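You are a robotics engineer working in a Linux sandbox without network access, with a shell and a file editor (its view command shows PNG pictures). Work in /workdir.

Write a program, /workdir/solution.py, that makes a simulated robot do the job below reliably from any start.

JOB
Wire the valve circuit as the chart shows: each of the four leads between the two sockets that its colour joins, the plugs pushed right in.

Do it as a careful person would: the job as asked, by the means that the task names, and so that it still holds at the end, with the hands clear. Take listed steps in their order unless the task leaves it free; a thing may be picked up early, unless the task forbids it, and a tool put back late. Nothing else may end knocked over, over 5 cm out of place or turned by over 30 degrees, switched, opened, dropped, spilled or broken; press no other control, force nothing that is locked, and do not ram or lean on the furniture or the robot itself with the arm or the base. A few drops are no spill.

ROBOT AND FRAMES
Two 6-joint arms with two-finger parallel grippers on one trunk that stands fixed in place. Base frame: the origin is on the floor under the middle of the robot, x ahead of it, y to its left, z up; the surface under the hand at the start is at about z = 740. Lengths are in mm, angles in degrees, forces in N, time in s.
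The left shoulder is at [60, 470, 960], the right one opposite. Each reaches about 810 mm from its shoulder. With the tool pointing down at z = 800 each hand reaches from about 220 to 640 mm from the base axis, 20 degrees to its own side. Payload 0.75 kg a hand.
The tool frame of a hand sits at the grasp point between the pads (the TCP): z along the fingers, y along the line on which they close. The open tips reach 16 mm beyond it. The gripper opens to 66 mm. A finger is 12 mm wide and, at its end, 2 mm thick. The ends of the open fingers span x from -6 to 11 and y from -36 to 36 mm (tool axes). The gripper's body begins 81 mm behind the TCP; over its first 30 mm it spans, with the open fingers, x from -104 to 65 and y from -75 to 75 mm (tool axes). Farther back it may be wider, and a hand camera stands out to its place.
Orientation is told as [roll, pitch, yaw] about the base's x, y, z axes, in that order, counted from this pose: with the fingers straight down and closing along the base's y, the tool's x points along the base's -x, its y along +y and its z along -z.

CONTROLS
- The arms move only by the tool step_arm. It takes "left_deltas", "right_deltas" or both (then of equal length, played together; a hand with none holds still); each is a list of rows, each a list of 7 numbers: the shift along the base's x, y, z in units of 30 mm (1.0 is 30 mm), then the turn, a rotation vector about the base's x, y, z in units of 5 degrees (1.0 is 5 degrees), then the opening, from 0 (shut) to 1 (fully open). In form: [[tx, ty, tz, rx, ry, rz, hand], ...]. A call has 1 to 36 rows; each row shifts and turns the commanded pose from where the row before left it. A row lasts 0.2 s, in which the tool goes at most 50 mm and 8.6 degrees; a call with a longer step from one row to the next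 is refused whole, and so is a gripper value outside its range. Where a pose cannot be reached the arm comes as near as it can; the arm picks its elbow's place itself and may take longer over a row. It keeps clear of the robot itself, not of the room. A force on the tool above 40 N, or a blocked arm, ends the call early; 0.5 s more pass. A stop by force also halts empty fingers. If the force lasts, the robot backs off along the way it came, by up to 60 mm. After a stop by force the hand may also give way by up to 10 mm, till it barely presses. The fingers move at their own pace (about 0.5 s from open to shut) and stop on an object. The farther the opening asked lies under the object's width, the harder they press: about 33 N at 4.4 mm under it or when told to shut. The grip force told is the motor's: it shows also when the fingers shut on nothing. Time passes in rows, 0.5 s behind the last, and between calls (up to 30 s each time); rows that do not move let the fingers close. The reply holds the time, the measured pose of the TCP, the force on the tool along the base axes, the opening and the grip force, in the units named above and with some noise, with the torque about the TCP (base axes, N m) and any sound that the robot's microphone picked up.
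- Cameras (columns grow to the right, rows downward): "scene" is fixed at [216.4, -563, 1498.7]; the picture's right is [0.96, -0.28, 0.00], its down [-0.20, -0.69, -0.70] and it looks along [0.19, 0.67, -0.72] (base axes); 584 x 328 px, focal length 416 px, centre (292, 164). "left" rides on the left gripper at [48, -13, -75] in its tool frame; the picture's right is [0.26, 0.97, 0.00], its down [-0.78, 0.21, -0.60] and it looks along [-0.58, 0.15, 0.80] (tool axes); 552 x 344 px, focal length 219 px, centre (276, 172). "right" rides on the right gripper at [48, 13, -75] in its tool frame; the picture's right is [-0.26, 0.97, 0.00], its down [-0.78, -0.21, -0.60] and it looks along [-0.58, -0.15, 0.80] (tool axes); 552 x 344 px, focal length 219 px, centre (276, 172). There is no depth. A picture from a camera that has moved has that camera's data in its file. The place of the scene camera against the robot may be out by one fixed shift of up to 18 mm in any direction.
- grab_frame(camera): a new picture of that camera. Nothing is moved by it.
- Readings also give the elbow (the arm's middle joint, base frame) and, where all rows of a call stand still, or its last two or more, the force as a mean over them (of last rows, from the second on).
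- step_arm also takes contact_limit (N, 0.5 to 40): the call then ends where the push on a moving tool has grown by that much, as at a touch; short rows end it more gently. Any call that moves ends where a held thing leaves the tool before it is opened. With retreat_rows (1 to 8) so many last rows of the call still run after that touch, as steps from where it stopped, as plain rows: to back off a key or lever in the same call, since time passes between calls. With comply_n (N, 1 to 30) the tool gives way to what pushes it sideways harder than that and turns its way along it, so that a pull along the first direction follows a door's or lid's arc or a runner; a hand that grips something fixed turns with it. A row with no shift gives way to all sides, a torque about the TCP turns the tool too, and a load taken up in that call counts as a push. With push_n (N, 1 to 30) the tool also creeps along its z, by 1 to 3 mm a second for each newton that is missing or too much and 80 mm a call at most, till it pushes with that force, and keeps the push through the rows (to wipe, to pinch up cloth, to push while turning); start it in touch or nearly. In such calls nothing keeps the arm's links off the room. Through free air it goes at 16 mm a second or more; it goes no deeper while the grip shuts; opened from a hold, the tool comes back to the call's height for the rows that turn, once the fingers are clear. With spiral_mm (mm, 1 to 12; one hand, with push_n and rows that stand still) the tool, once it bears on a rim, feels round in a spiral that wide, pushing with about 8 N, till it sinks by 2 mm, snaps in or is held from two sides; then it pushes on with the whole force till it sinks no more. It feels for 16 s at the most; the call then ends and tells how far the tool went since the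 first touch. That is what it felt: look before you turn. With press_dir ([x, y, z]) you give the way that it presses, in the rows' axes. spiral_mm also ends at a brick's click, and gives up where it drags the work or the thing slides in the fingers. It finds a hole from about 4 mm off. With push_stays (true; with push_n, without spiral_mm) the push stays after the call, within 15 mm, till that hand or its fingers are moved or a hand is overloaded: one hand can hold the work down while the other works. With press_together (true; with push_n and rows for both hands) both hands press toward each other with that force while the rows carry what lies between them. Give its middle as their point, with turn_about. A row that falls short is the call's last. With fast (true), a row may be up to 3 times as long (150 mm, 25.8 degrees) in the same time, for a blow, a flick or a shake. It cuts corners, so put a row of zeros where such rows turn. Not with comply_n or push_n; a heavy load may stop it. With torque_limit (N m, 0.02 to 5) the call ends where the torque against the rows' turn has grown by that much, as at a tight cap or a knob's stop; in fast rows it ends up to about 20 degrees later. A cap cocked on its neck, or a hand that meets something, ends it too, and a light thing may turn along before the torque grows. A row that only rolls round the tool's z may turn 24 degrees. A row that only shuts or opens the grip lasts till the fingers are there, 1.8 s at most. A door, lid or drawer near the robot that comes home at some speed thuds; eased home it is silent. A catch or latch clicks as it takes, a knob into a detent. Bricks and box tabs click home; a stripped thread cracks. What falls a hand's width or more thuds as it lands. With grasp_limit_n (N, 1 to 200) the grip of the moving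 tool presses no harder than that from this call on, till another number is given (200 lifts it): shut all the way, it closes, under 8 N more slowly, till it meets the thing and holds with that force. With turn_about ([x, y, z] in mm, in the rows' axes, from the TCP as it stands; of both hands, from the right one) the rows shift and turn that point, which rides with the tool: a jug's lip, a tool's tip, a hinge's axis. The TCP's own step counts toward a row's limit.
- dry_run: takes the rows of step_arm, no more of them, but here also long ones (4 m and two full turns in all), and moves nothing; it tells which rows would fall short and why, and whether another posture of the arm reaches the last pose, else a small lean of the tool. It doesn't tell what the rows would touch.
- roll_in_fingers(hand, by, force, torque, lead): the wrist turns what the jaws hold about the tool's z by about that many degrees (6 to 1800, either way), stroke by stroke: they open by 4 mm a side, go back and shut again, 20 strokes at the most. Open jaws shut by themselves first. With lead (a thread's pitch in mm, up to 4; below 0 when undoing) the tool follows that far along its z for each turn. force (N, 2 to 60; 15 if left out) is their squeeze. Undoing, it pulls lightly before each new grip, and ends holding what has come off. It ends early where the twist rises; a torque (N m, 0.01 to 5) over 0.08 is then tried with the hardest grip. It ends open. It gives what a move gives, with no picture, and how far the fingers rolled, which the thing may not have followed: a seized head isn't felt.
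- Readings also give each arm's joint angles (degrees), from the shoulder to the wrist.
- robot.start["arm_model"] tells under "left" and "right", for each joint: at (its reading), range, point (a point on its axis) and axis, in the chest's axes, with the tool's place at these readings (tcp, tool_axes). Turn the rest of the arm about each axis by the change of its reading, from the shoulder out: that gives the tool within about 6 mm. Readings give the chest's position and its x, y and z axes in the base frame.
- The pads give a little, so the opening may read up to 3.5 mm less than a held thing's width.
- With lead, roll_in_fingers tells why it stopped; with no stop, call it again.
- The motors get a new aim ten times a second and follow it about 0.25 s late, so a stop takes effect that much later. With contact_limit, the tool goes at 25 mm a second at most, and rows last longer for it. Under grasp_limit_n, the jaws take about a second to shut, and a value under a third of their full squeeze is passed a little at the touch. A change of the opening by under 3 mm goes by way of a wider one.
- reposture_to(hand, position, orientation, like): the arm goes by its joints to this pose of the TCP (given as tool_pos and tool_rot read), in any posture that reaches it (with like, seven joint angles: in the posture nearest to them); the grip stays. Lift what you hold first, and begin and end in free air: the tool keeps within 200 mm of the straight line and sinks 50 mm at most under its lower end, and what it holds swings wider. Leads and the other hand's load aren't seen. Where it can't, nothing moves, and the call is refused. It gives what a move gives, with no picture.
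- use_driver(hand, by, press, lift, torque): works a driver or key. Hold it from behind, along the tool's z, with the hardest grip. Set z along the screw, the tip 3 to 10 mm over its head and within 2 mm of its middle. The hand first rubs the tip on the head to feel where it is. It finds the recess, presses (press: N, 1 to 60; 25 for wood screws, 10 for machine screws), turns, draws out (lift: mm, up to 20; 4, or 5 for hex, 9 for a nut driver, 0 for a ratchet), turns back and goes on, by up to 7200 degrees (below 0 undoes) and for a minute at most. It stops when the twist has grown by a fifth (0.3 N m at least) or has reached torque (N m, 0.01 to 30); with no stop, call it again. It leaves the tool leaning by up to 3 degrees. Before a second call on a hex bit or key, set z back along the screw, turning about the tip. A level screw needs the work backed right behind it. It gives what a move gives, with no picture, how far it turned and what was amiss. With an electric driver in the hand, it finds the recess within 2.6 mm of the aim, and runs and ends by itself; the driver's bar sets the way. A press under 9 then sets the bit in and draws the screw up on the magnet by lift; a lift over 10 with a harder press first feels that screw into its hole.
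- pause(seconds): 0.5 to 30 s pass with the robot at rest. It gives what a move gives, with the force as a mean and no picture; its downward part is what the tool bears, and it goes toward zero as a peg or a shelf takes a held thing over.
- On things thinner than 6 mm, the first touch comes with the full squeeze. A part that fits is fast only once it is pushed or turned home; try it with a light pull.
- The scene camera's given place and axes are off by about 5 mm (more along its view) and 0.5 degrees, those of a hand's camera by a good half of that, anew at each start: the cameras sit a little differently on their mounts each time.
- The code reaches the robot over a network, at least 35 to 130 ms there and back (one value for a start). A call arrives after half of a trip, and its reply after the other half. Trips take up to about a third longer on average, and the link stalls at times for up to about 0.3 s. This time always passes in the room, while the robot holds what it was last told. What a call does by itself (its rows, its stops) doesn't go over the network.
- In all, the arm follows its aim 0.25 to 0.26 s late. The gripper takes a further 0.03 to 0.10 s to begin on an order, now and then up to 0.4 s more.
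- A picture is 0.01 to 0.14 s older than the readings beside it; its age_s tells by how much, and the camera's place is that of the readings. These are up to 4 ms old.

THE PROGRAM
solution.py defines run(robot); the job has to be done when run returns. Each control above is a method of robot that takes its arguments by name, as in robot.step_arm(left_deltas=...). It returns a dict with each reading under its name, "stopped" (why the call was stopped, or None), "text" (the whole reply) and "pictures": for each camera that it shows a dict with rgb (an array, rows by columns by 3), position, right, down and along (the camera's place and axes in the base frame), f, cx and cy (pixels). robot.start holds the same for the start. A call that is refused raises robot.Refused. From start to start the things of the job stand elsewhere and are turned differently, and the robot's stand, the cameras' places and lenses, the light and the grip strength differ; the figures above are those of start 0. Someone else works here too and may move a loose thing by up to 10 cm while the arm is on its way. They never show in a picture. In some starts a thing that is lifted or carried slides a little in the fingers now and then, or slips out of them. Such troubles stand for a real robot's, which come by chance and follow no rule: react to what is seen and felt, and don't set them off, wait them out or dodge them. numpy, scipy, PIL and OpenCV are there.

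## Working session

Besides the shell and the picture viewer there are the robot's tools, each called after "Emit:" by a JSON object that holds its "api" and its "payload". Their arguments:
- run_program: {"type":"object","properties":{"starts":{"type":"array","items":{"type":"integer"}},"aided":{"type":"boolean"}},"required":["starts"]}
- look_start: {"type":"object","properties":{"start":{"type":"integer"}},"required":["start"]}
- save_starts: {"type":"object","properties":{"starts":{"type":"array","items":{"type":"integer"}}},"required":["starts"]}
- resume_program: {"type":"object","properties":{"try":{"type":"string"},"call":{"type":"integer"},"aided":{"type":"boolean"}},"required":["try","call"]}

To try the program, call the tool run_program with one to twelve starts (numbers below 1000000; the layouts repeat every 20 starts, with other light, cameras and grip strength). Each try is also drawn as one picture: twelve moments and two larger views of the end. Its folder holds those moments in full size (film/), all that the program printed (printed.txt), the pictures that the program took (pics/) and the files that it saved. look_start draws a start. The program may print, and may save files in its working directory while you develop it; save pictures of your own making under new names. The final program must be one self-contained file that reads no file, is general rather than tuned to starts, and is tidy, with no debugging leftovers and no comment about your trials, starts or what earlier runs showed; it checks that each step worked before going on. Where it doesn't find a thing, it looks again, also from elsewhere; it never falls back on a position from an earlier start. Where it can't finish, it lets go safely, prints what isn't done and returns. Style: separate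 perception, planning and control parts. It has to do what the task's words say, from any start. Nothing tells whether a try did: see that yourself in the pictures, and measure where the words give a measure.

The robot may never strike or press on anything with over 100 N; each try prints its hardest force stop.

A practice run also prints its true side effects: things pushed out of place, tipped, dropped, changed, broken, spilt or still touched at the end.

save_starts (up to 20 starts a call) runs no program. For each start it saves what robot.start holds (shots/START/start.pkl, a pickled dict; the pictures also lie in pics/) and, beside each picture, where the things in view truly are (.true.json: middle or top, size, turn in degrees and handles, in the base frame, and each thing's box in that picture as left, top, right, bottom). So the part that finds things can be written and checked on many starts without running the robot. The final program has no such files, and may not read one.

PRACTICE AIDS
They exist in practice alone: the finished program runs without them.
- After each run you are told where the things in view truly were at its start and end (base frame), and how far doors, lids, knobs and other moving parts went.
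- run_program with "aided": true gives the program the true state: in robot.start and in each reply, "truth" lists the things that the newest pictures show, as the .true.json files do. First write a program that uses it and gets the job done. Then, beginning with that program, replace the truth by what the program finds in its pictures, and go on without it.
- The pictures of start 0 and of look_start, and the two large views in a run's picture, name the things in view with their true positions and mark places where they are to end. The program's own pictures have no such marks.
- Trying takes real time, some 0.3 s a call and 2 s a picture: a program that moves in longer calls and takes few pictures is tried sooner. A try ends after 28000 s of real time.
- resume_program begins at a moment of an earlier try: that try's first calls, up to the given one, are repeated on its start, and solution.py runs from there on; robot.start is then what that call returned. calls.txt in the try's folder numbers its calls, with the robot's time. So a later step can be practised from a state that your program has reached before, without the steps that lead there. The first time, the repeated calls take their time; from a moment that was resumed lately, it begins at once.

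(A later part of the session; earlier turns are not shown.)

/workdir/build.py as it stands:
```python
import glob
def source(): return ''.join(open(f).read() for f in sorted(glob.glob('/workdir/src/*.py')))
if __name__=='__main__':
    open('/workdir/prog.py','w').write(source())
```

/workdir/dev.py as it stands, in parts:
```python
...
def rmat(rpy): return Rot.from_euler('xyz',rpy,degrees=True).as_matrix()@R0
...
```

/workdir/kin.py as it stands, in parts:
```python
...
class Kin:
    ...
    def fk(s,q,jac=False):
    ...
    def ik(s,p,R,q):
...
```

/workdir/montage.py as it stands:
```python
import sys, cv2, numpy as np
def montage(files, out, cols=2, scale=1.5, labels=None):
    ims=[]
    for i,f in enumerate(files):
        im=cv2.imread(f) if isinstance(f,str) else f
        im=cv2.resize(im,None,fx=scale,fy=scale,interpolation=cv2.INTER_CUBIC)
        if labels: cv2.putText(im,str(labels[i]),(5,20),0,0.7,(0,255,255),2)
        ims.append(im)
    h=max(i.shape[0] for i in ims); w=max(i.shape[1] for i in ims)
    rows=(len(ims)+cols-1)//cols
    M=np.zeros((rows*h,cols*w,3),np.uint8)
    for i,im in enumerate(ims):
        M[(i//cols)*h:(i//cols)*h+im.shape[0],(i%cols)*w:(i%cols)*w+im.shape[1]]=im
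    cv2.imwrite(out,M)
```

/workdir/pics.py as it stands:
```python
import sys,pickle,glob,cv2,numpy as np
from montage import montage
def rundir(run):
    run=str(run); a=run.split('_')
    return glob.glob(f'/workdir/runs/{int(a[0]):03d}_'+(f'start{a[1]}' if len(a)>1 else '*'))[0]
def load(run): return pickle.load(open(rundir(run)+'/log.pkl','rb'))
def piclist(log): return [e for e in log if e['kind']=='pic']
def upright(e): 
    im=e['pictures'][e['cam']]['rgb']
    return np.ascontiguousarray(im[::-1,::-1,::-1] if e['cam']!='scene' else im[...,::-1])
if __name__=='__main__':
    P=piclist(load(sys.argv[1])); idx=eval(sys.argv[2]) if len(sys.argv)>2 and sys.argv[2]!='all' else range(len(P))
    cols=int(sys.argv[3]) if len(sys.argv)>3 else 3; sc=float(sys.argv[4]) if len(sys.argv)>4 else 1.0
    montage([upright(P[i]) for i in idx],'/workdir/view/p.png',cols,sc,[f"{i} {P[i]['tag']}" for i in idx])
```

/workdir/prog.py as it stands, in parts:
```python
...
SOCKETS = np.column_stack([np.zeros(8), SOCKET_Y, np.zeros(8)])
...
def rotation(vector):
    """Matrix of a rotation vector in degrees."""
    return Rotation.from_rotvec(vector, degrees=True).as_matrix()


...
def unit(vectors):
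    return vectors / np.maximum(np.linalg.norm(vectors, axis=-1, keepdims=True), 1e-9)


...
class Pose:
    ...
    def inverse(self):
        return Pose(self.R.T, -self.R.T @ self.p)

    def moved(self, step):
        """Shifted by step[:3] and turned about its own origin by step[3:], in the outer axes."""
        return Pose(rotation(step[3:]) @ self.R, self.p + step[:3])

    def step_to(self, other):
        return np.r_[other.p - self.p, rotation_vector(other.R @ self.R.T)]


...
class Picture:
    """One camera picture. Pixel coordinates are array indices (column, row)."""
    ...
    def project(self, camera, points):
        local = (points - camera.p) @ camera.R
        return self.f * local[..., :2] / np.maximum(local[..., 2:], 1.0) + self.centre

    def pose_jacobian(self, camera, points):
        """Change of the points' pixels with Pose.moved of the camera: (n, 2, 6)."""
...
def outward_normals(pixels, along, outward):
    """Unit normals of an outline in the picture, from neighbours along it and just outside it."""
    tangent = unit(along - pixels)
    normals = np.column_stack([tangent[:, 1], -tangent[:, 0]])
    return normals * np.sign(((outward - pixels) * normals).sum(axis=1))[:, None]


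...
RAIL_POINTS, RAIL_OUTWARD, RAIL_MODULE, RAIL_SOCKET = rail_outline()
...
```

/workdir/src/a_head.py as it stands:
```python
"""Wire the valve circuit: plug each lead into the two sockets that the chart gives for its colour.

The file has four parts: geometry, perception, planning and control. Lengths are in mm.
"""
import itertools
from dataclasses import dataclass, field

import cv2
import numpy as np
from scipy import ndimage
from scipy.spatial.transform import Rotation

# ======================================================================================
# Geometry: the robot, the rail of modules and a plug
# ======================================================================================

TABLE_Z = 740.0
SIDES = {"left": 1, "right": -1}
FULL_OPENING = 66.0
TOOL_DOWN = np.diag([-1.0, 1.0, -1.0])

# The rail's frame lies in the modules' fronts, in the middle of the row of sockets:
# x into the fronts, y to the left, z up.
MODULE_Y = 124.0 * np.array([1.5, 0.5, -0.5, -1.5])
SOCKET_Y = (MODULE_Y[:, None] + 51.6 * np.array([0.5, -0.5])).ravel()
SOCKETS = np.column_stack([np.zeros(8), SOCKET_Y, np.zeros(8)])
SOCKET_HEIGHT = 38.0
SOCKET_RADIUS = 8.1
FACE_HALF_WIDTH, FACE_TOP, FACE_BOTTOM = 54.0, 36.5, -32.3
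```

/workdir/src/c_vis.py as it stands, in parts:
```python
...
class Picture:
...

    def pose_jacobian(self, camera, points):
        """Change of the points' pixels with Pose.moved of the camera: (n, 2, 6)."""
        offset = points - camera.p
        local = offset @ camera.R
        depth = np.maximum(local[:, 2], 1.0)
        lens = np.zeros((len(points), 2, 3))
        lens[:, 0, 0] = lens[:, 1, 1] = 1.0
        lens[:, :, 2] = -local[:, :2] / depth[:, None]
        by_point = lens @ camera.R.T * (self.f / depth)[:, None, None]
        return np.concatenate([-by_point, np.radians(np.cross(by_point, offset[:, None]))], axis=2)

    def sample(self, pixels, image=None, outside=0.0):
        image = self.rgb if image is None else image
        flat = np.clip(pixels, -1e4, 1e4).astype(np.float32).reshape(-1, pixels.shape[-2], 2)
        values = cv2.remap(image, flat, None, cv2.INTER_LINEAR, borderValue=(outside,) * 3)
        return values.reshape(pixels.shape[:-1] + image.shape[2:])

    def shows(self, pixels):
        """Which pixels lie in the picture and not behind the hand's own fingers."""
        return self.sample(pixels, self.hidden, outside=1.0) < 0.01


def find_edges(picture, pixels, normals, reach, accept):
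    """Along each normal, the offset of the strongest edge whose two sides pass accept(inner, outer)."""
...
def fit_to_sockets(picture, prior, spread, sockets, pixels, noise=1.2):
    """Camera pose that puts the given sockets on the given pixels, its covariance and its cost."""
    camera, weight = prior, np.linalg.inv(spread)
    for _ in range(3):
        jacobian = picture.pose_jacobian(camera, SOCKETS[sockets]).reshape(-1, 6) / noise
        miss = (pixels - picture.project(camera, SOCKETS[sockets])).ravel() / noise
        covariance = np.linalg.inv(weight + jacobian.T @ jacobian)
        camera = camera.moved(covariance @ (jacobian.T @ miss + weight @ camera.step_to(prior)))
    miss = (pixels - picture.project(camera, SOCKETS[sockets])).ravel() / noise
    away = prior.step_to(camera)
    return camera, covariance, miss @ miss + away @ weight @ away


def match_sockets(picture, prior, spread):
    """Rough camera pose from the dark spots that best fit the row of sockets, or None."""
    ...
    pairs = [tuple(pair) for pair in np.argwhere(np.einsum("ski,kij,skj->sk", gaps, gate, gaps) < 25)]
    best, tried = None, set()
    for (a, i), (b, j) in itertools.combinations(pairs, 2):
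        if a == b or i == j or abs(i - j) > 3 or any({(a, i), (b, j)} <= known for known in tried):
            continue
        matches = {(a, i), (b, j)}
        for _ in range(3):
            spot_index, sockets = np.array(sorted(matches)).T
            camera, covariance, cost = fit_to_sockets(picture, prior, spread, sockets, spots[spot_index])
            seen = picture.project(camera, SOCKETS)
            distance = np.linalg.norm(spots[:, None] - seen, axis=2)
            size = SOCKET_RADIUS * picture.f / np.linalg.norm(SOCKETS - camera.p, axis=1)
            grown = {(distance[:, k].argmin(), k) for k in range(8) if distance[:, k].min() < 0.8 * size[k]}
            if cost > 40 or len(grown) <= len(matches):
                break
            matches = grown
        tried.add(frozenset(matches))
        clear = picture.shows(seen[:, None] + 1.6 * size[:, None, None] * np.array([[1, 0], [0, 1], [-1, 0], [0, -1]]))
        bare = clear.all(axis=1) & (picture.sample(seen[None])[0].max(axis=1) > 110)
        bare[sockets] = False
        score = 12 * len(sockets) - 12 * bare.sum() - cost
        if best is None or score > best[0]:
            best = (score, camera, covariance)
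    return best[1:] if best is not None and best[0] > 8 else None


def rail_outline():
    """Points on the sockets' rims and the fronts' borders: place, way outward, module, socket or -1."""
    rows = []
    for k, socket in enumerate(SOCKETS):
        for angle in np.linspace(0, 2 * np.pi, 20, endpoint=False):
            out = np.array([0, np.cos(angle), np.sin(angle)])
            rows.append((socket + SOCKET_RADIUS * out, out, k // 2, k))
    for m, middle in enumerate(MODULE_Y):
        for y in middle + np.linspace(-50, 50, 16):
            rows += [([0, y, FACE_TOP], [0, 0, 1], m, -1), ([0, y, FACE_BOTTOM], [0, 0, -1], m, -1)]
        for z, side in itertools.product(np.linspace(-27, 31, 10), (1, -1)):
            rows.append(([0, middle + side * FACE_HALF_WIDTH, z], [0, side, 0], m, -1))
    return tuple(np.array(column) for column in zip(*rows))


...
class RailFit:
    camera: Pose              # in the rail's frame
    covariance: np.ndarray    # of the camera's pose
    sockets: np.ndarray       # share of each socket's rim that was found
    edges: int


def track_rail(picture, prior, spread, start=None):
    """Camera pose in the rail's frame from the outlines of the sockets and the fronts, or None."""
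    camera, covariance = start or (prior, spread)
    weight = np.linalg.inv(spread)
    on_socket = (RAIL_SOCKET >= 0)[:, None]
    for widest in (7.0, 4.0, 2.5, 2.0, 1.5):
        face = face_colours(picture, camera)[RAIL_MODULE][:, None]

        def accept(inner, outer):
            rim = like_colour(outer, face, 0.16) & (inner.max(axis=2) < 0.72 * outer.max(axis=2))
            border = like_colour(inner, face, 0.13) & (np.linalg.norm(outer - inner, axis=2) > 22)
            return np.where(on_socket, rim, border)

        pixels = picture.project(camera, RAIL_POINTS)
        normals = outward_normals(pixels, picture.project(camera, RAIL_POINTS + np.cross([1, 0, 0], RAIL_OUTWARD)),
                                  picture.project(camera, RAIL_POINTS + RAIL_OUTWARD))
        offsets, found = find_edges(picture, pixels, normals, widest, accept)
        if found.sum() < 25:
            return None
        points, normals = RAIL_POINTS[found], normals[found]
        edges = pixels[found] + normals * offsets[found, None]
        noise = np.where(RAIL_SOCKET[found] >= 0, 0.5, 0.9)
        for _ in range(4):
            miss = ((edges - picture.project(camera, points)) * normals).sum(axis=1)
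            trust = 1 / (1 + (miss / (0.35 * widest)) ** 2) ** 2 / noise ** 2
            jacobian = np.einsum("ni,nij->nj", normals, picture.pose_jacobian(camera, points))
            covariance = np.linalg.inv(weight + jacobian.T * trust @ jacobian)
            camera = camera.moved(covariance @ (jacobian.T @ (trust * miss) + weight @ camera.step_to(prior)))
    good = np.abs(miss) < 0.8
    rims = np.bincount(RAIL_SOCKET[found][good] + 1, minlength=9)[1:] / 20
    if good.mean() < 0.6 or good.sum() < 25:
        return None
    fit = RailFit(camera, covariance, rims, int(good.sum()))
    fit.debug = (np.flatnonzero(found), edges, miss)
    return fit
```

View /workdir/view/z.png

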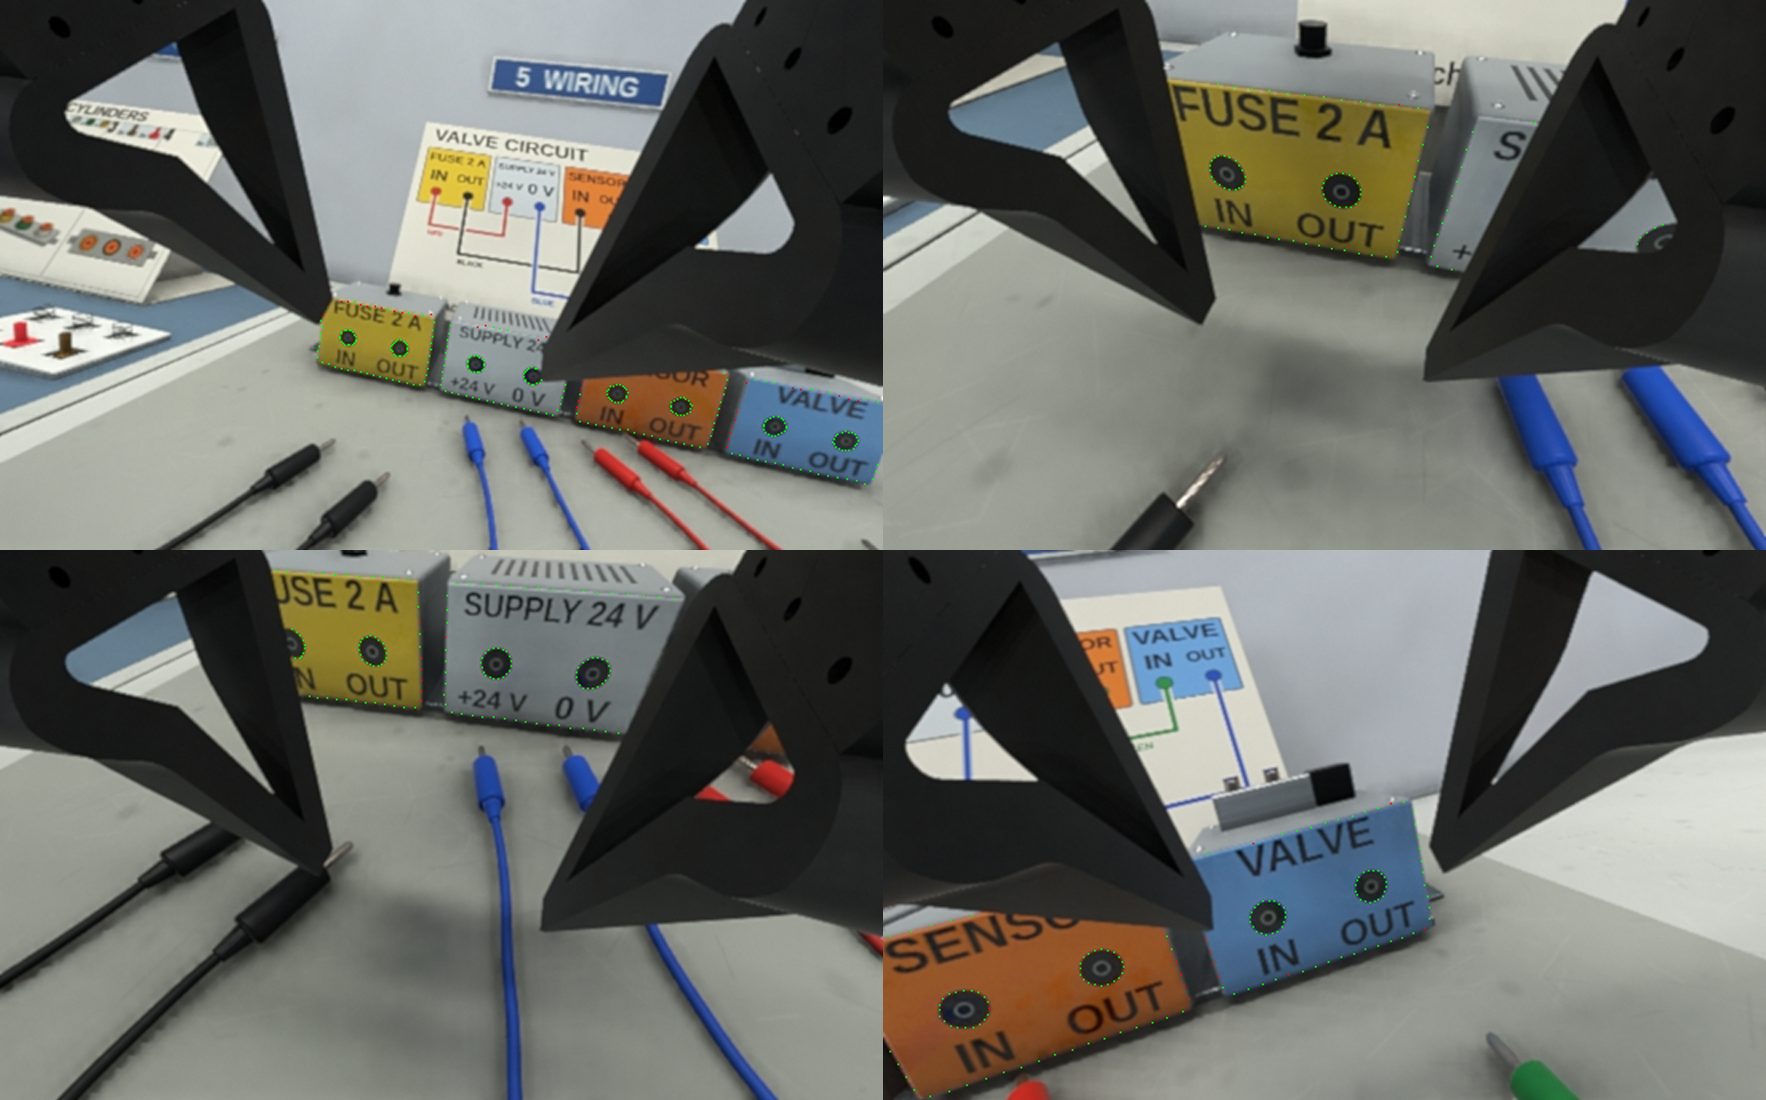

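```bash
cd /workdir; python3 t_rail.py 7_0 7_2 7_9 > o.txt; grep -c none o.txt; grep '^\[' o.txt; cat > t_geo.py <<'E'
from pics import *
from prog import *
np.set_printoptions(precision=2,suppress=True,linewidth=200)
out=pickle.load(open('fits.pkl','rb'))
# shape parameters: socket half spacing, radius, half width, top, bottom, socket x
B=np.zeros((len(RAIL_POINTS),3,6))
s=RAIL_SOCKET>=0
B[s,1,0]=np.where(RAIL_SOCKET[s]%2==0,1,-1); B[s,:,1]=RAIL_OUTWARD[s]
B[~s,1,2]=RAIL_OUTWARD[~s,1]; B[~s&(RAIL_OUTWARD[:,2]>.5),2,3]=1; B[~s&(RAIL_OUTWARD[:,2]<-.5),2,4]=1; B[s,0,5]=1
for run in out:
  P=piclist(load(run)); H=np.zeros((6,6)); g=np.zeros(6); allm=[]
  for i,fit in out[run]:
    if fit.edges<90: continue
    pic=Picture(P[i]['pictures'][P[i]['cam']]); idx,edges,miss=fit.debug; c=fit.camera
    k=np.abs(miss)<1.2; idx=idx[k]; miss=miss[k]; X=RAIL_POINTS[idx]; O=RAIL_OUTWARD[idx]
    px=pic.project(c,X); n=outward_normals(px,pic.project(c,X+np.cross([1,0,0],O)),pic.project(c,X+O))
    J=np.einsum('ni,nij->nj',n,pic.pose_jacobian(c,X)); G=np.einsum('ni,nij->nj',-J[:,:3],B[idx])
    Q=np.eye(len(J))-J@np.linalg.pinv(J); H+=G.T@Q@G; g+=G.T@Q@miss
    allm.append(np.c_[idx,miss])
  print(run,np.linalg.solve(H,g),np.sqrt(np.diag(np.linalg.inv(H)))*.3,np.linalg.solve(H[:5,:5],g[:5]))
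  A=np.vstack(allm); idx=A[:,0].astype(int)
  for name,sel in [('sock',s),('top',~s&(RAIL_OUTWARD[:,2]>.5)),('bot',~s&(RAIL_OUTWARD[:,2]<-.5)),('L',~s&(RAIL_OUTWARD[:,1]>.5)),('R',~s&(RAIL_OUTWARD[:,1]<-.5))]:
    print('  ',name,[f"{A[(sel&(RAIL_MODULE==m))[idx],1].mean():.2f}/{A[(sel&(RAIL_MODULE==m))[idx],1].std():.2f}" for m in range(4)])
E
python3 t_geo.py
```

```text
10
[523.73  -3.64 778.  ] [-2.12 -1.58  0.61]
[528.88  67.7  778.  ] [-0.89  0.75  2.9 ]
[ 510.76 -117.7   778.  ] [-3.84 -0.12 -0.86]
7_0 [ 0.01  0.06  0.53 -0.27 -0.17 -0.38] [0.01 0.01 0.01 0.02 0.03 0.03] [ 0.02  0.06  0.52 -0.15  0.04]
   sock ['-0.01/0.12', '0.02/0.15', '0.07/0.15', '-0.00/0.12']
   top ['-0.40/0.61', '-0.02/0.41', '-0.32/0.43', '-0.20/0.52']
   bot ['0.00/0.20', '-0.06/0.18', '-0.02/0.29', '-0.04/0.23']
   L ['-0.05/0.49', '0.52/0.29', '0.71/0.42', '0.71/0.32']
   R ['0.55/0.34', '0.41/0.29', '0.40/0.34', '-0.01/0.39']
7_2 [ 0.01  0.3   0.38  0.04  0.03 -0.37] [0.01 0.01 0.01 0.02 0.03 0.03] [0.01 0.3  0.37 0.14 0.24]
   sock ['0.18/0.16', '0.22/0.20', '0.29/0.21', '0.23/0.17']
   top ['0.10/0.67', '-0.19/0.48', '-0.02/0.40', '-0.11/0.51']
   bot ['-0.17/0.25', '-0.25/0.27', '-0.18/0.33', '-0.32/0.37']
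   L ['-0.08/0.33', '0.27/0.29', '0.54/0.39', '0.50/0.36']
   R ['0.45/0.30', '0.19/0.26', '0.38/0.34', '-0.06/0.52']
7_9 [ 0.02  0.33  0.36  0.01  0.02 -0.39] [0.01 0.01 0.01 0.02 0.03 0.03] [0.02 0.34 0.34 0.12 0.24]
   sock ['0.21/0.25', '0.31/0.26', '0.30/0.21', '0.30/0.23']
   top ['-0.03/0.62', '-0.31/0.42', '0.00/0.44', '0.04/0.47']
   bot ['-0.19/0.28', '-0.29/0.28', '-0.15/0.26', '-0.20/0.36']
   L ['0.03/0.34', '0.36/0.30', '0.43/0.38', '0.70/0.35']
   R ['0.37/0.32', '0.20/0.26', '0.28/0.36', '-0.18/0.47']
```

```bash
cd /workdir; python3 - <<'E'
import re
s=open('src/a_head.py').read()
s=s.replace("SOCKET_RADIUS = 8.1","SOCKET_RADIUS = 8.25").replace("FACE_HALF_WIDTH, FACE_TOP, FACE_BOTTOM = 54.0, 36.5, -32.3","FACE_DEPTH, FACE_HALF_WIDTH, FACE_TOP, FACE_BOTTOM = 0.4, 54.4, 36.5, -32.3")
open('src/a_head.py','w').write(s)
s=open('src/c_vis.py').read()
s=s.replace("[([0, y, FACE_TOP], [0, 0, 1], m, -1), ([0, y, FACE_BOTTOM], [0, 0, -1], m, -1)]","[([FACE_DEPTH, y, FACE_TOP], [0, 0, 1], m, -1), ([FACE_DEPTH, y, FACE_BOTTOM], [0, 0, -1], m, -1)]")
s=s.replace("rows.append(([0, middle + side","rows.append(([FACE_DEPTH, middle + side")
old=s[s.index("        noise = np.where(RAIL_SOCKET[found]"):s.index("    good = np.abs(miss) < 0.8")]
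new='''        rim, bottom = RAIL_SOCKET[found] >= 0, RAIL_OUTWARD[found, 2] < -0.5
        noise = np.where(rim, 0.35, np.where(bottom, 0.6, 1.0))
        for _ in range(4):
            miss = ((edges - picture.project(camera, points)) * normals).sum(axis=1) - blur[1 * rim]
            trust = 1 / (1 + (miss / (0.35 * widest)) ** 2) ** 2 / noise ** 2
            jacobian = np.einsum("ni,nij->nj", normals, picture.pose_jacobian(camera, points))
            jacobian = np.column_stack([jacobian, ~rim, rim])
            covariance = np.linalg.inv(weight + jacobian.T * trust @ jacobian)
            step = covariance @ (jacobian.T @ (trust * miss) + weight @ np.r_[camera.step_to(prior), -blur])
            camera, blur = camera.moved(step[:6]), blur + step[6:]
'''
s=s.replace(old,new).replace('''    camera, covariance = start or (prior, spread)
    weight = np.linalg.inv(spread)
''','''    camera = start or prior
    blur = np.zeros(2)    # how far the lens moves the borders and the rims outward, in pixels
    weight = np.linalg.inv(block_diag(spread, 0.25 ** 2 * np.eye(2)))
''').replace("RailFit(camera, covariance, rims","RailFit(camera, covariance[:6, :6], rims").replace("return best[1:] if best","return best[1] if best").replace("best = (score, camera, covariance)","best = (score, camera)").replace("camera, covariance, cost = fit_to","camera, cost = fit_to").replace("return camera, covariance, miss @ miss","return camera, miss @ miss").replace("on the given pixels, its covariance and its cost","on the given pixels, and its cost")
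open('src/c_vis.py','w').write(s)
s=open('src/a_head.py').read()
s=s.replace("from scipy.spatial","from scipy.linalg import block_diag\nfrom scipy.spatial")
open('src/a_head.py','w').write(s)
E
python3 build.py; python3 t_rail.py 7_0 7_2 7_9 > o.txt; cat > t_err.py <<'E'
from pics import *
from prog import *
from kin import Kin
from dev import rmat
from scipy.optimize import least_squares
np.set_printoptions(precision=2,suppress=True,linewidth=200)
out=pickle.load(open('fits.pkl','rb'))
for run in out:
  L=load(run); P=piclist(L); K={k:Kin(L[0]['arm_model'][k]) for k in SIDES}; D=[]; prev={k:K[k].q0 for k in K}
  fits=dict(out[run])
  for i,e in enumerate(P[:32]):
    k=e['cam']; tool=Pose(rmat(e[k+'_tool_rot']),np.array(e[k+'_tool_pos'])); q=K[k].ik(tool.p,tool.R,np.array(e[k+'_joint angles'])[K[k].idx]); sg=np.tanh((q-prev[k])/1.); prev[k]=q
    if i not in fits or fits[i].edges<80: continue
    pic=Picture(e['pictures'][k]); J=K[k].fk(q,True)[2]
    Jc=J.copy(); Jc[:3]+=np.radians(np.cross(J[3:].T,pic.read_pose.p-tool.p)).T
    # gravity-like loads: vertical rate of a point in the hand
    Jg=J[2]+np.radians(np.cross(J[3:].T,-tool.R[:,2]*110))[:,2]
    D.append((k,pic.read_pose,fits[i],Jc,Jg/10,sg,i))
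  for name,use in [('offs',(0,0)),('offs+sag',(1,0)),('offs+sag+backlash',(1,1))]:
    def res(x,raw=False):
      rail=Pose(rotation([0,0,x[3]]),x[:3]); r=[]; R=[]
      for k,cam,fit,Jc,Jg,sg,i in D:
        a=x[4:28] if k=='left' else x[28:52]
        dq=a[:6]+use[0]*a[12:18]*Jg+use[1]*a[18:24]*sg
        st=Jc@dq+np.r_[cam.R@a[6:9],cam.R@a[9:12]]
        d=(rail.inverse()@cam.moved(st)).step_to(fit.camera)
        C=fit.covariance+np.diag([.3,.3,.3,.08,.08,.08])**2
        r.append(np.linalg.solve(np.linalg.cholesky(C),d)); R.append(d)
      if raw: return np.array(R),np.array(r)
      pri=np.tile(np.r_[[2]*6,[2]*3,[.3]*3,[1,2,2,4,4,4],[.5]*6],2)
      return np.r_[np.concatenate(r),x[4:]/pri,(x[2]-778)/.5]
    s=least_squares(res,np.r_[525,0,778,0,np.zeros(48)],loss='soft_l1'); R,r=res(s.x,True)
    print(run,name,len(D),'cost',round(s.cost,1),'med',np.median(np.abs(R),0)*1.5,'chi med',np.median((r**2).sum(1)).round(1),'rail',s.x[:4])
    if use[0] and use[1]:
      for a in s.x[4:].reshape(2,24): print('     off',a[:6],'mount',a[6:12],'\n        sag',a[12:18],'bl',a[18:])
E
python3 t_err.py
```

```text
7_0 offs 30 cost 49.7 med [0.64 0.44 0.88 0.04 0.23 0.11] chi med 2.7 rail [523.69   4.01 778.21   0.38]
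7_0 offs+sag 30 cost 39.4 med [0.92 0.4  1.29 0.04 0.33 0.07] chi med 2.5 rail [524.73   4.2  777.59   0.39]
7_0 offs+sag+backlash 30 cost 36.2 med [0.71 0.28 1.16 0.05 0.31 0.07] chi med 1.9 rail [524.02   4.2  777.6    0.39]
     off [-0.61  0.07  0.19  0.88  0.32 -2.43] mount [-3.23  1.8  -0.68  0.23  0.04  0.12] 
        sag [ 0.    0.32 -0.84 -2.48 -1.2   0.  ] bl [-0.02 -0.02 -0.04  0.02 -0.01  0.01]
     off [-0.59  0.19  0.25  3.17 -1.56  0.49] mount [ 1.14  0.68  1.15 -0.41 -0.14 -0.11] 
        sag [-0.    0.26 -0.75 -1.37 -0.76 -0.  ] bl [-0.01 -0.   -0.03  0.01 -0.    0.02]
7_2 offs 28 cost 63.8 med [1.3  0.63 1.9  0.06 0.58 0.09] chi med 3.8 rail [526.64  53.24 778.47   0.14]
7_2 offs+sag 28 cost 49.7 med [1.25 0.49 1.61 0.07 0.47 0.08] chi med 3.0 rail [528.08  53.26 777.84   0.1 ]
7_2 offs+sag+backlash 28 cost 47.0 med [1.22 0.55 1.64 0.08 0.56 0.07] chi med 2.6 rail [527.27  52.91 777.88   0.08]
     off [ 0.42  0.55 -0.47 -1.47 -0.57 -1.43] mount [ 0.39  0.54 -0.49 -0.13 -0.16 -0.08] 
        sag [ 0.    0.43 -0.96 -2.39 -1.7   0.01] bl [ 0.01 -0.01 -0.03  0.    0.01  0.02]
     off [-1.99  0.7  -0.38  6.39 -1.5   1.05] mount [-0.19  0.33  0.46 -0.01  0.17  0.16] 
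        sag [ 0.    0.74 -1.25 -1.13 -0.4   0.  ] bl [ 0.    0.01 -0.02  0.02  0.02  0.02]
7_9 offs 25 cost 56.3 med [1.39 0.44 1.96 0.06 0.52 0.14] chi med 4.4 rail [520.34 -95.79 779.64   0.32]
7_9 offs+sag 25 cost 43.9 med [1.37 0.45 1.92 0.06 0.61 0.09] chi med 2.7 rail [521.29 -95.26 778.17   0.4 ]
7_9 offs+sag+backlash 25 cost 39.7 med [1.23 0.36 1.95 0.05 0.6  0.09] chi med 1.9 rail [520.53 -95.04 778.23   0.36]
     off [-0.88  0.71 -0.41  1.46  2.43 -3.15] mount [-1.35 -1.28 -1.16 -0.04  0.01  0.08] 
        sag [-0.    0.43 -0.78 -0.07 -0.53 -0.  ] bl [-0.01 -0.01 -0.04 -0.06 -0.01 -0.01]
     off [-0.05  0.41 -0.27  2.17  0.5  -0.5 ] mount [-2.95 -2.47  8.66 -0.34  0.47  0.29] 
        sag [-0.    0.6  -0.97 -3.05 -0.87  0.01] bl [-0.02 -0.01 -0.04  0.    0.01  0.  ]
```

```bash
cd /workdir; cat >> src/a_head.py <<'E'
# A plug's frame lies in the middle of its body, with x toward the pin. Parts are (x, radius) rings.
PLUG_RADIUS, BODY_FRONT, PIN_TIP = 6.5, 15.0, 33.0
PLUG_BODY = ((-15.0, 5.9), (-14.4, PLUG_RADIUS), (14.0, PLUG_RADIUS), (BODY_FRONT, 5.5))
PLUG_SLEEVE = ((-26.0, 3.0), (-15.0, 4.3))
PLUG_PIN = ((BODY_FRONT, 2.0), (31.0, 2.0), (PIN_TIP, 0.9))
COLOURS = ("red", "black", "blue", "green")

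E
python3 - <<'E'
s=open('/workdir/src/c_vis.py').read()
s=s.replace('''    def pose_jacobian(self, camera, points):
        """Change of the points' pixels with Pose.moved of the camera: (n, 2, 6)."""
        offset = points - camera.p
        local = offset @ camera.R
''','''    def on_level(self, camera, pixels, z):
        """Where the pixels' rays meet the level z."""
        rays = np.concatenate([(pixels - self.centre) / self.f, np.ones_like(pixels[..., :1])], axis=-1) @ camera.R.T
        return camera.p + rays * ((z - camera.p[2]) / np.minimum(rays[..., 2:], -1e-3))

    def pose_jacobian(self, camera, points, pivot=None):
        """Change of the points' pixels, (n, 2, 6), as the camera shifts and turns about the pivot or itself."""
        offset = points - (camera.p if pivot is None else pivot)
        local = (points - camera.p) @ camera.R
''')
open('/workdir/src/c_vis.py','w').write(s)
E
cat > src/d_plug.py <<'E'

def colour_share(rgb, colour, ground):
    """How surely each pixel has a lead's colour, from 0 to 1; ground is the table's colour."""
    r, g, b = np.moveaxis((rgb + 6.0) / (ground + 6.0), -1, 0)
    if colour == "red":
        lead = np.log(r / g) - np.maximum(np.log(g / b) - 0.25, 0.0) * 1.6
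        return np.clip(lead / 0.9, 0, 1)
    if colour == "green":
        return np.clip(np.log(g / np.maximum(r, b)) / 0.55, 0, 1)
    if colour == "blue":
        return np.clip((np.log(b / np.maximum(r, g)) - 0.3) / 0.55, 0, 1)
    top, low = np.maximum(np.maximum(r, g), b), np.minimum(np.minimum(r, g), b)
    return np.clip((0.7 - top) / 0.36, 0, 1) * np.clip((0.26 - top + low) / 0.12, 0, 1)


def plug_rings(part):
    angles = np.linspace(0, 2 * np.pi, 28, endpoint=False)
    return np.concatenate([np.column_stack([np.full(28, x), r * np.cos(angles), r * np.sin(angles)]) for x, r in part])


def lying_plug(x, y, yaw):
    return Pose(rotation([0, 0, yaw]), np.array([x, y, TABLE_Z + PLUG_RADIUS]))


def hull_of(picture, camera, points):
    return cv2.convexHull(picture.project(camera, points).astype(np.float32))


def plug_outline(picture, camera, plug):
    """Points of the plug (its own frame) on the outline of body and sleeve, and their normals in the picture."""
    parts = [plug_rings(PLUG_BODY), plug_rings(PLUG_SLEEVE)]
    hulls = [hull_of(picture, camera, plug(part)) for part in parts]
    points, normals = [], []
    for part, other in zip(parts, hulls[::-1]):
        pixels = picture.project(camera, plug(part))
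        order = cv2.convexHull(pixels.astype(np.float32), returnPoints=False).ravel()
        for a, b in zip(order, np.roll(order, -1)):
            edge = pixels[b] - pixels[a]
            count = max(1, round(np.linalg.norm(edge) / 1.5))
            for share in (np.arange(count) + 0.5) / count:
                point = part[a] + share * (part[b] - part[a])
                if point[0] > -24 and cv2.pointPolygonTest(other, tuple(pixels[a] + share * edge), True) < -1.5:
                    points.append(point)
                    normals.append([edge[1], -edge[0]])
    return np.array(points).reshape(-1, 3), unit(np.array(normals).reshape(-1, 2))


@dataclass
class PlugFit:
    pose: Pose
    covariance: np.ndarray
    outline: float    # share of the outline that was found
    ends: int         # points found on the body's two ends


def fit_plug(picture, camera, colour, ground, prior, spread, reach=4.0, start=None):
    """Pose of a plug from its outline, or None."""
    def accept(inner, outer):
        clear = (colour_share(outer, colour, ground) < 0.45) & ((outer / ground).max(axis=-1) > 0.45)
        return clear & (colour_share(inner, colour, ground) > 0.55)

    plug, blur = start or prior, 0.0
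    weight = np.linalg.inv(block_diag(spread, 0.25 ** 2))
    for widest in (reach, 0.5 * reach + 0.75, 2.0, 1.5):
        points, normals = plug_outline(picture, camera, plug)
        if len(points) < 12:
            return None
        pixels = picture.project(camera, plug(points))
        offsets, found = find_edges(picture, pixels, normals, widest, accept)
        if found.sum() < 12:
            return None
        points, normals = points[found], normals[found]
        edges = pixels[found] + normals * offsets[found, None]
        for _ in range(4):
            miss = ((edges - picture.project(camera, plug(points))) * normals).sum(axis=1) - blur
            trust = 1 / (1 + (miss / (0.45 * widest)) ** 2) ** 2 / 0.6 ** 2
            jacobian = -np.einsum("ni,nij->nj", normals, picture.pose_jacobian(camera, plug(points), plug.p))
            jacobian = np.column_stack([jacobian, np.ones(len(points))])
            covariance = np.linalg.inv(weight + jacobian.T * trust @ jacobian)
            step = covariance @ (jacobian.T @ (trust * miss) + weight @ np.r_[plug.step_to(prior), -blur])
            plug, blur = plug.moved(step[:6]), blur + step[6]
    good = np.abs(miss) < 0.9
    along = unit(picture.project(camera, plug([5.0, 0, 0])) - picture.project(camera, plug.p))
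    fit = PlugFit(plug, covariance[:6, :6], good.sum() / len(found), int((np.abs(normals[good] @ along) > 0.6).sum()))
    fit.debug = (edges, miss, blur)
    return fit


def plug_likeness(picture, camera, own, foreign, centres, axes):
    """How well plugs lying at the centres along the axes explain the colour masks: 1 at best."""
    across = unit(np.cross(axes, centres - camera.p))
    sight = np.abs((unit(centres - camera.p) * axes).sum(axis=1))
    overhang = PLUG_RADIUS * sight / np.sqrt(1.001 - sight ** 2)

    def share(places, wanted, beyond=0.0):
        x, y = np.array(places, float).T
        x = x + beyond * overhang[:, None]
        pixels = picture.project(camera, centres[:, None] + x[..., None] * axes[:, None] + y[:, None] * across[:, None])
        value = picture.sample(pixels, own)
        known = picture.shows(pixels) * (1 - picture.sample(pixels, foreign) * wanted)
        return (((value if wanted else 1 - value) * known).sum(axis=1) + 0.5 * (1 - known).sum(axis=1)) / len(places)

    body = share(list(itertools.product(range(-12, 13, 4), (-4.2, 0, 4.2))), True)
    sleeve = share([(-18, 0), (-21, 0), (-24, 0), (-28, 0)], True, -0.5)
    beside = share(list(itertools.product(range(-12, 13, 6), (-10, 10))), False)
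    ahead = share(list(itertools.product((18.5, 22, 26), (-3.5, 0, 3.5))), False, 1.0)
    behind = share(list(itertools.product((-20, -24, -28), (-6.5, 6.5))), False, -1.0)
    return 1 - 1.6 * (1 - body) - 0.4 * (1 - sleeve) - 0.7 * (1 - beside) - 0.5 * (1 - ahead) - 0.35 * (1 - behind)


LYING_SPREAD = np.diag([8.0, 8.0, 0.8, 1.5, 1.5, 15.0]) ** 2


def find_plugs(picture, camera, colour, ground, allowed):
    """Fits of the plugs of a colour that lie on the table where allowed(points) holds, best first."""
    shares = {name: colour_share(picture.rgb, name, ground).astype(np.float32) for name in COLOURS}
    own = shares[colour]
    foreign = np.max([shares[name] for name in COLOURS if name != colour], axis=0)
    depth = cv2.distanceTransform(((own > 0.5) & (picture.hidden == 0)).astype(np.uint8), cv2.DIST_L2, 5)
    pixels = np.argwhere(depth > 2)[:, ::-1].astype(float)
    places = picture.on_level(camera, pixels, TABLE_Z + PLUG_RADIUS)
    thickness = depth[depth > 2] * ((places - camera.p) @ camera.R[:, 2]) / picture.f
    cores = places[(thickness > 4.2) & (thickness < 14.0) & allowed(places)]
    cells = np.unique(np.round(cores[:, :2] / 2.0), axis=0)
    cells = np.unique((cells[:, None] + np.array([[0, 0], [2, 0], [-2, 0], [0, 2], [0, -2]])).reshape(-1, 2), axis=0)
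    if not len(cells):
        return []
    centres = np.column_stack([2.0 * cells, np.full(len(cells), TABLE_Z + PLUG_RADIUS)])[:20000]
    yaws = np.arange(0.0, 360.0, 10.0)
    likeness = np.array([plug_likeness(picture, camera, own, foreign, centres,
                                       np.tile(rotation([0, 0, yaw])[:, 0], (len(centres), 1))) for yaw in yaws])
    best, best_yaw = likeness.max(axis=0), yaws[likeness.argmax(axis=0)]
    fits = []
    while best.max() > 0.3 and len(fits) < 4:
        k = best.argmax()
        guess = lying_plug(*centres[k, :2], best_yaw[k])
        reach = 3.0 * picture.f / np.linalg.norm(guess.p - camera.p) + 1.0
        fit = fit_plug(picture, camera, colour, ground, guess, LYING_SPREAD, reach)
        if fit is not None and fit.outline > 0.35:
            fit.likeness = plug_likeness(picture, camera, own, foreign, fit.pose.p[None], fit.pose.R[None, :, 0])[0]
            if fit.likeness > 0.3:
                fits.append(fit)
        local = guess.inverse()(centres)
        best[(np.abs(local[:, 0]) < 26) & (np.abs(local[:, 1]) < 10)] = 0
    return sorted(fits, key=lambda fit: -fit.likeness)

E
cat > src/e_model.py <<'E'

class Kinematics:
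    """An arm's six joints, in the base frame."""

    def __init__(self, model, chest):
        self.joints = [i for i, axis in enumerate(model["axis"]) if np.linalg.norm(axis) > 0.5]
        self.zero = np.array(model["at"])[self.joints]
        self.limits = np.array(model["range"])[self.joints]
        self.axes = unit(np.array(model["axis"])[self.joints]) @ chest.R.T
        self.points = chest(np.array(model["point"])[self.joints])
        self.tool = chest @ Pose(Rotation.from_matrix(np.transpose(model["tool_axes"])).as_matrix(),
                                 np.array(model["tcp"], float))

    def chain(self, q):
        """Tool pose, and the joints' axes and points."""
        turns = rotation(self.axes * (q - self.zero)[:, None])
        link, axes, points = Pose(np.eye(3), np.zeros(3)), [], []
        for turn, axis, point in zip(turns, self.axes, self.points):
            axes.append(link.R @ axis)
            points.append(link(point))
            link = link @ Pose(turn, point - turn @ point)
        return link @ self.tool, np.array(axes), np.array(points)

    def pose(self, q):
        return self.chain(q)[0]

    def jacobian(self, q, point=None):
        """Shift of a point of the tool (mm) and turn of the tool (degrees) per degree of each joint."""
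        tool, axes, points = self.chain(q)
        return np.vstack([np.radians(np.cross(axes, (tool.p if point is None else point) - points)).T, axes.T])

    def solve(self, goal, q):
        """Joint angles near q for the pose, or None."""
        for _ in range(40):
            tool, axes, points = self.chain(q)
            miss = tool.step_to(goal)
            if np.abs(miss).max() < 0.005:
                return q
            jacobian = np.vstack([np.radians(np.cross(axes, tool.p - points)).T, axes.T])
            step = np.linalg.solve(jacobian.T @ jacobian + 1e-3 * np.eye(6), jacobian.T @ miss)
            q = q + step * min(1.0, 20.0 / np.abs(step).max())
        return None


class Calibration:
    """Kalman estimate of the rail's place and of what the arms' readings leave out.

    Per arm these are the joints' zero errors, their bending under weight, and the camera's seat on the hand.
    """
    ARM_SPREAD = np.r_[1.5, 1.0, 1.0, 4.0, 3.0, 3.0, [0.4] * 2, [1.5] * 2, [2.0] * 3, [0.3] * 3]
    PICTURE_NOISE = np.diag([0.5, 0.5, 0.5, 0.15, 0.15, 0.15]) ** 2

    def __init__(self, kinematics):
        self.kinematics = kinematics
        self.parts = {"left": slice(4, 20), "right": slice(20, 36)}
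        self.state = np.r_[530.0, 0.0, TABLE_Z + SOCKET_HEIGHT, 0.0, np.zeros(32)]
        self.covariance = np.diag(np.r_[40.0, 100.0, 0.3, 6.0, self.ARM_SPREAD, self.ARM_SPREAD]) ** 2

    @property
    def rail(self):
        return self._rail(self.state)

    @staticmethod
    def _rail(state):
        return Pose(rotation([0, 0, state[3]]), state[:3])

    def joint_error(self, side, q, state=None):
        errors = (self.state if state is None else state)[self.parts[side]]
        arm = self.kinematics[side]
        load = arm.jacobian(q, arm.pose(q)([0, 0, -110.0]))[2] / 10.0
        return errors[:6] + np.r_[0, errors[6:10], 0] * load

    def true_tool(self, side, q, state=None):
        return self.kinematics[side].pose(q + self.joint_error(side, q, state))

    def true_mount(self, side, mount, state=None):
        return mount.moved((self.state if state is None else state)[self.parts[side]][10:])

    def _camera(self, side, q, mount, state):
        return self._rail(state).inverse() @ self.true_tool(side, q, state) @ self.true_mount(side, mount, state)

    def _linearise(self, side, q, mount, state):
        camera = self._camera(side, q, mount, state)
        jacobian = np.zeros((6, len(state)))
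        for k in np.r_[:4, self.parts[side]]:
            jacobian[:, k] = camera.step_to(self._camera(side, q, mount, state + 0.01 * np.eye(len(state))[k])) / 0.01
        return camera, jacobian

    def predict(self, side, q, mount):
        """The camera's pose in the rail's frame and its covariance."""
        camera, jacobian = self._linearise(side, q, mount, self.state)
        return camera, jacobian @ self.covariance @ jacobian.T + self.PICTURE_NOISE

    def learn(self, side, q, mount, camera, covariance):
        state = self.state
        for _ in range(3):
            expected, jacobian = self._linearise(side, q, mount, state)
            total = jacobian @ self.covariance @ jacobian.T + covariance + self.PICTURE_NOISE
            gain = self.covariance @ jacobian.T @ np.linalg.inv(total)
            state = self.state + gain @ (expected.step_to(camera) + jacobian @ (state - self.state))
        self.state = state
        self.covariance = self.covariance - gain @ total @ gain.T

E
python3 - <<'E'
s=open('/workdir/src/c_vis.py').read()
old=s[s.index("    fit = RailFit("):]
new='''    # The pose that the picture alone asks for, so that the prior is not counted twice.
    information = jacobian.T * trust @ jacobian + block_diag(np.diag([1e-4] * 3 + [1e-3] * 3), weight[6:, 6:])
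    alone = np.linalg.inv(information)
    step = alone @ (jacobian.T @ (trust * miss) - np.r_[np.zeros(6), weight[6:, 6:] @ blur])
    fit = RailFit(camera, camera.moved(step[:6]), alone[:6, :6], rims, int(good.sum()))
    fit.debug = (np.flatnonzero(found), edges, miss)
    return fit

'''
s=s.replace(old,new).replace('''    covariance: np.ndarray    # of the camera's pose
''','''    measured: Pose            # the same, from this picture alone
    covariance: np.ndarray    # of the measured pose
''')
open('/workdir/src/c_vis.py','w').write(s)
E
python3 build.py; cat > t_plug.py <<'E'
from pics import *
from prog import *
from dev import rmat
import time
np.set_printoptions(precision=1,suppress=True,linewidth=200)
for run in sys.argv[1:]:
    L=load(run); P=piclist(L); K={k:Kinematics(L[0]['arm_model'][k],Pose(np.eye(3),np.array([0,0,960.]))) for k in SIDES}; cal=Calibration(K); D={}
    for i in [1,17,3,19,6,22]+[j for j in range(32) if j not in (1,17,3,19,6,22)]:
        e=P[i]; k=e['cam']; pic=Picture(e['pictures'][k])
        pic.hidden=cv2.dilate(cv2.morphologyEx((pic.rgb.max(2)<75).astype('f'),cv2.MORPH_OPEN,np.ones((31,31))),np.ones((5,5)))
        tool=Pose(rmat(e[k+'_tool_rot']),np.array(e[k+'_tool_pos'])); q=K[k].solve(tool,np.array(e[k+'_joint angles'])[K[k].joints]); mount=tool.inverse()@pic.read_pose
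        prior,spread=cal.predict(k,q,mount); wide=np.sqrt(np.diag(spread))[:3].max()>3
        m=match_sockets(pic,prior,spread) if wide else prior
        fit=track_rail(pic,prior,spread,m) if m else None
        if fit: cal.learn(k,q,mount,fit.measured,fit.covariance)
        if len(D)<8 or not fit: print(i,wide,np.sqrt(np.diag(spread)),fit and (prior.step_to(fit.camera),fit.edges))
        D[i]=(pic,q,mount,k)
    print(cal.state); E=[]; t0=time.time()
    truth=[t for t in L[0]['truth'] if 'plug' in t['name']]
    for i,(pic,q,mount,k) in D.items():
        cam=cal.rail@cal.predict(k,q,mount)[0]; ground=np.median(pic.rgb[:60].reshape(-1,3),0)
        for c in COLOURS:
            for f in find_plugs(pic,cam,c,ground,lambda p:(p[:,0]>220)&(p[:,0]<cal.rail.p[0]-10)&(np.abs(p[:,1]-cal.rail.p[1])<380)):
                t=min([t for t in truth if c in t['name']],key=lambda t:np.linalg.norm(t['centre']-f.pose.p)); d=lying_plug(*t['centre'][:2],t['yaw']+90).step_to(f.pose)
                ax=rotation([0,0,t['yaw']+90])[:,0]; d[:3]+=3.5*ax
                if np.abs(d[[0,1,5]]).max()>9: print(i,c,f.pose.p,d,round(f.likeness,2),round(f.outline,2),f.ends)
                else: E.append(np.r_[d[[0,1,2,5]],f.likeness*10,f.outline*10,f.debug[2]*10,f.ends])
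    E=np.array(E); print(len(E),'mean',E.mean(0),'std',E.std(0),'min',E.min(0),(time.time()-t0)/32)
E
python3 t_plug.py 7_0 7_2 7_9
```

```text
1 True [ 42.8 105.8   9.3   3.3   3.2   7.3] (array([ 9. ,  2.1, -0. ,  2.1,  0.8, -0.6]), 286)
17 True [19.9 11.4  9.4  3.3  3.2  5.2] (array([-3.4,  0. , -3.1,  1.3,  3. , -1.9]), 281)
3 True [2.3 4.1 3.5 0.3 0.5 0.2] (array([-0.9,  2.1, -0. ,  0.1, -0. , -0.1]), 265)
19 True [2.1 3.1 3.4 0.3 0.5 0.2] (array([-0.5, -2.4, -1.2, -0.1, -0.2,  0. ]), 237)
6 False [2.  1.1 1.3 0.2 0.3 0.2] (array([-0.3, -0.8,  0.5,  0.1,  0.1, -0.1]), 143)
22 False [1.8 1.  1.3 0.2 0.3 0.2] (array([-2.5,  0.2,  0.3,  0.1,  0.1,  0. ]), 148)
0 False [1.4 0.8 1.2 0.3 0.3 0.2] (array([ 0.2, -0.1, -0.2,  0. ,  0.1,  0. ]), 232)
2 False [0.7 0.6 0.9 0.2 0.2 0.2] (array([ 0.3, -0.4, -0.1, -0. ,  0. , -0. ]), 221)
[524.3   4.4 777.9   0.4  -0.6  -0.    0.4   0.9   0.4  -2.4   0.2  -0.3  -1.3  -0.9  -1.9  -2.6  -1.8  -0.    0.3   0.1  -0.5  -0.    0.5   3.2  -1.6   0.5   0.1  -0.3  -0.5  -0.3  -1.7   0.8   0.9
   0.3  -0.3  -0. ]
17 red [499.  -56.1 746.5] [ 6.9  9.8 -0.  -0.1  0.1 -2.9] 0.76 0.62 5
13 black [450.7 221.8 746.6] [  56.    34.4    0.1    0.2    0.  -122.7] 0.41 0.51 6
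16 black [ 516.4 -290.5  746.5] [ 139.7 -433.8    0.    -0.1    0.1  123. ] 0.46 0.64 12
31 black [ 516.6 -242.   746.5] [ 139.8 -385.3    0.     0.1   -0.1 -172.6] 0.44 0.57 8
31 black [ 508.8 -249.4  746.5] [ 132.  -392.7   -0.    -0.1    0.1  126.4] 0.34 0.62 12
104 mean [-1.   3.9 -0.2  0.7  7.9  8.5 -3.8 10.8] std [2.  2.2 0.3 0.9 1.6 1.7 3.7 4.1] min [ -7.5  -2.3  -1.9  -2.1   3.1   3.6 -10.4   0. ] 0.17284203320741653Traceback (most recent call last):
  File "/workdir/t_plug.py", line 13, in <module>
    m=match_sockets(pic,prior,spread) if wide else prior
      ~~~~~~~~~~~~~^^^^^^^^^^^^^^^^^^
  File "/workdir/prog.py", line 196, in match_sockets
    camera, cost = fit_to_sockets(picture, prior, spread, sockets, spots[spot_index])
                   ~~~~~~~~~~~~~~^^^^^^^^^^^^^^^^^^^^^^^^^^^^^^^^^^^^^^^^^^^^^^^^^^^^
  File "/workdir/prog.py", line 173, in fit_to_sockets
    covariance = np.linalg.inv(weight + jacobian.T @ jacobian)
    ainv = _umath_linalg.inv(a, signature=signature)
    raise LinAlgError("Singular matrix")
numpy.linalg.LinAlgError: Singular matrix
```

```bash
cd /workdir; python3 - <<'E'
s=open('/workdir/src/c_vis.py').read()
s=s.replace('''        camera = camera.moved(covariance @ (jacobian.T @ miss + weight @ camera.step_to(prior)))
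''','''        camera = camera.moved(covariance @ (jacobian.T @ miss + weight @ camera.step_to(prior)))
        if camera.p[0] > -20 or ((SOCKETS[sockets] - camera.p) @ camera.R[:, 2]).min() < 20:
            return prior, np.inf
''')
open('/workdir/src/c_vis.py','w').write(s)
E
python3 build.py; cat > t_fing.py <<'E'
from pics import *
from prog import *
from dev import rmat
from scipy.optimize import minimize
np.set_printoptions(precision=1,suppress=True,linewidth=200)
P=piclist(load(4)); D=[]
for ids in ([0,1,2,3,4,5,6],[7,8,9],[11,12,13]):
    e=P[ids[0]]; pic=Picture(e['pictures']['left']); mount=Pose(rmat(e['left_tool_rot']),np.array(e['left_tool_pos'])).inverse()@pic.read_pose
    m=(np.max([P[i]['pictures']['left']['rgb'].max(2) for i in ids],0)<105).astype(np.uint8); m=cv2.morphologyEx(m,cv2.MORPH_OPEN,np.ones((3,3)))
    m=ndimage.binary_fill_holes(np.pad(m,((0,1),(0,0)),constant_values=0))[:-1]
    D.append((pic,mount,e['left_opening'],m))
print(mount.p,mount.R)
def draw(x,pic,mount,op):
    S=x[3:].reshape(-1,4); m=np.zeros((344,552),np.uint8); cam=Pose(mount.R,mount.p+x[:3])
    for sg in (1,-1):
        sec=[np.array([[a,sg*(op/2+y),z] for a in (x0,x1) for y in (0,w)]) for z,x0,x1,w in S]
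        for a,b in zip(sec,sec[1:]): cv2.fillConvexPoly(m,np.round(hull_of(pic,cam,np.vstack([a,b]))*8).astype(np.int32),1,shift=3)
    return m
def cost(x): return sum((draw(x,*d[:3])!=d[3]).sum() for d in D)+30*(x[:3]**2).sum()+300*((x[3:7]-[16,-6,6,2])**2).sum()
x=np.r_[0,0,0, 16,-6,6,2, -25,-12,12,25, -45,-15,15,40, -81,-20,20,40.]
rng=np.random.default_rng(0); c=cost(x)
for it in range(14000):
    y=x+rng.normal(size=len(x))*(rng.random(len(x))<.2)*rng.choice([.2,.7,2.5]); y[-4]=-81; cy=cost(y)
    if cy<c: x,c=y,cy
print(c,x[:3],x[3:].reshape(-1,4))
ims=[]
for d,i in zip(D,(0,7,13)):
    im=cv2.convertScaleAbs(P[i]['pictures']['left']['rgb'][...,::-1],alpha=1.4); cv2.drawContours(im,cv2.findContours(draw(x,*d[:3]),0,1)[0],-1,(0,0,255),1); ims.append(im[::-1,::-1].copy())
montage(ims,'view/z.png',3,1.0)
E
python3 t_fing.py
```

```text
[ 48.3 -12.8 -74.4] [[ 0.3 -0.8 -0.6]
 [ 1.   0.2  0.2]
 [ 0.  -0.6  0.8]]
20048.600166928223 [-0.2  1.2  3. ] [[ 16.   -5.9   5.5   1.9]
 [-29.6  -9.2  12.3  27.6]
 [-39.6 -10.   21.1  30.6]
 [-81.  -13.5   7.9  24. ]]
```

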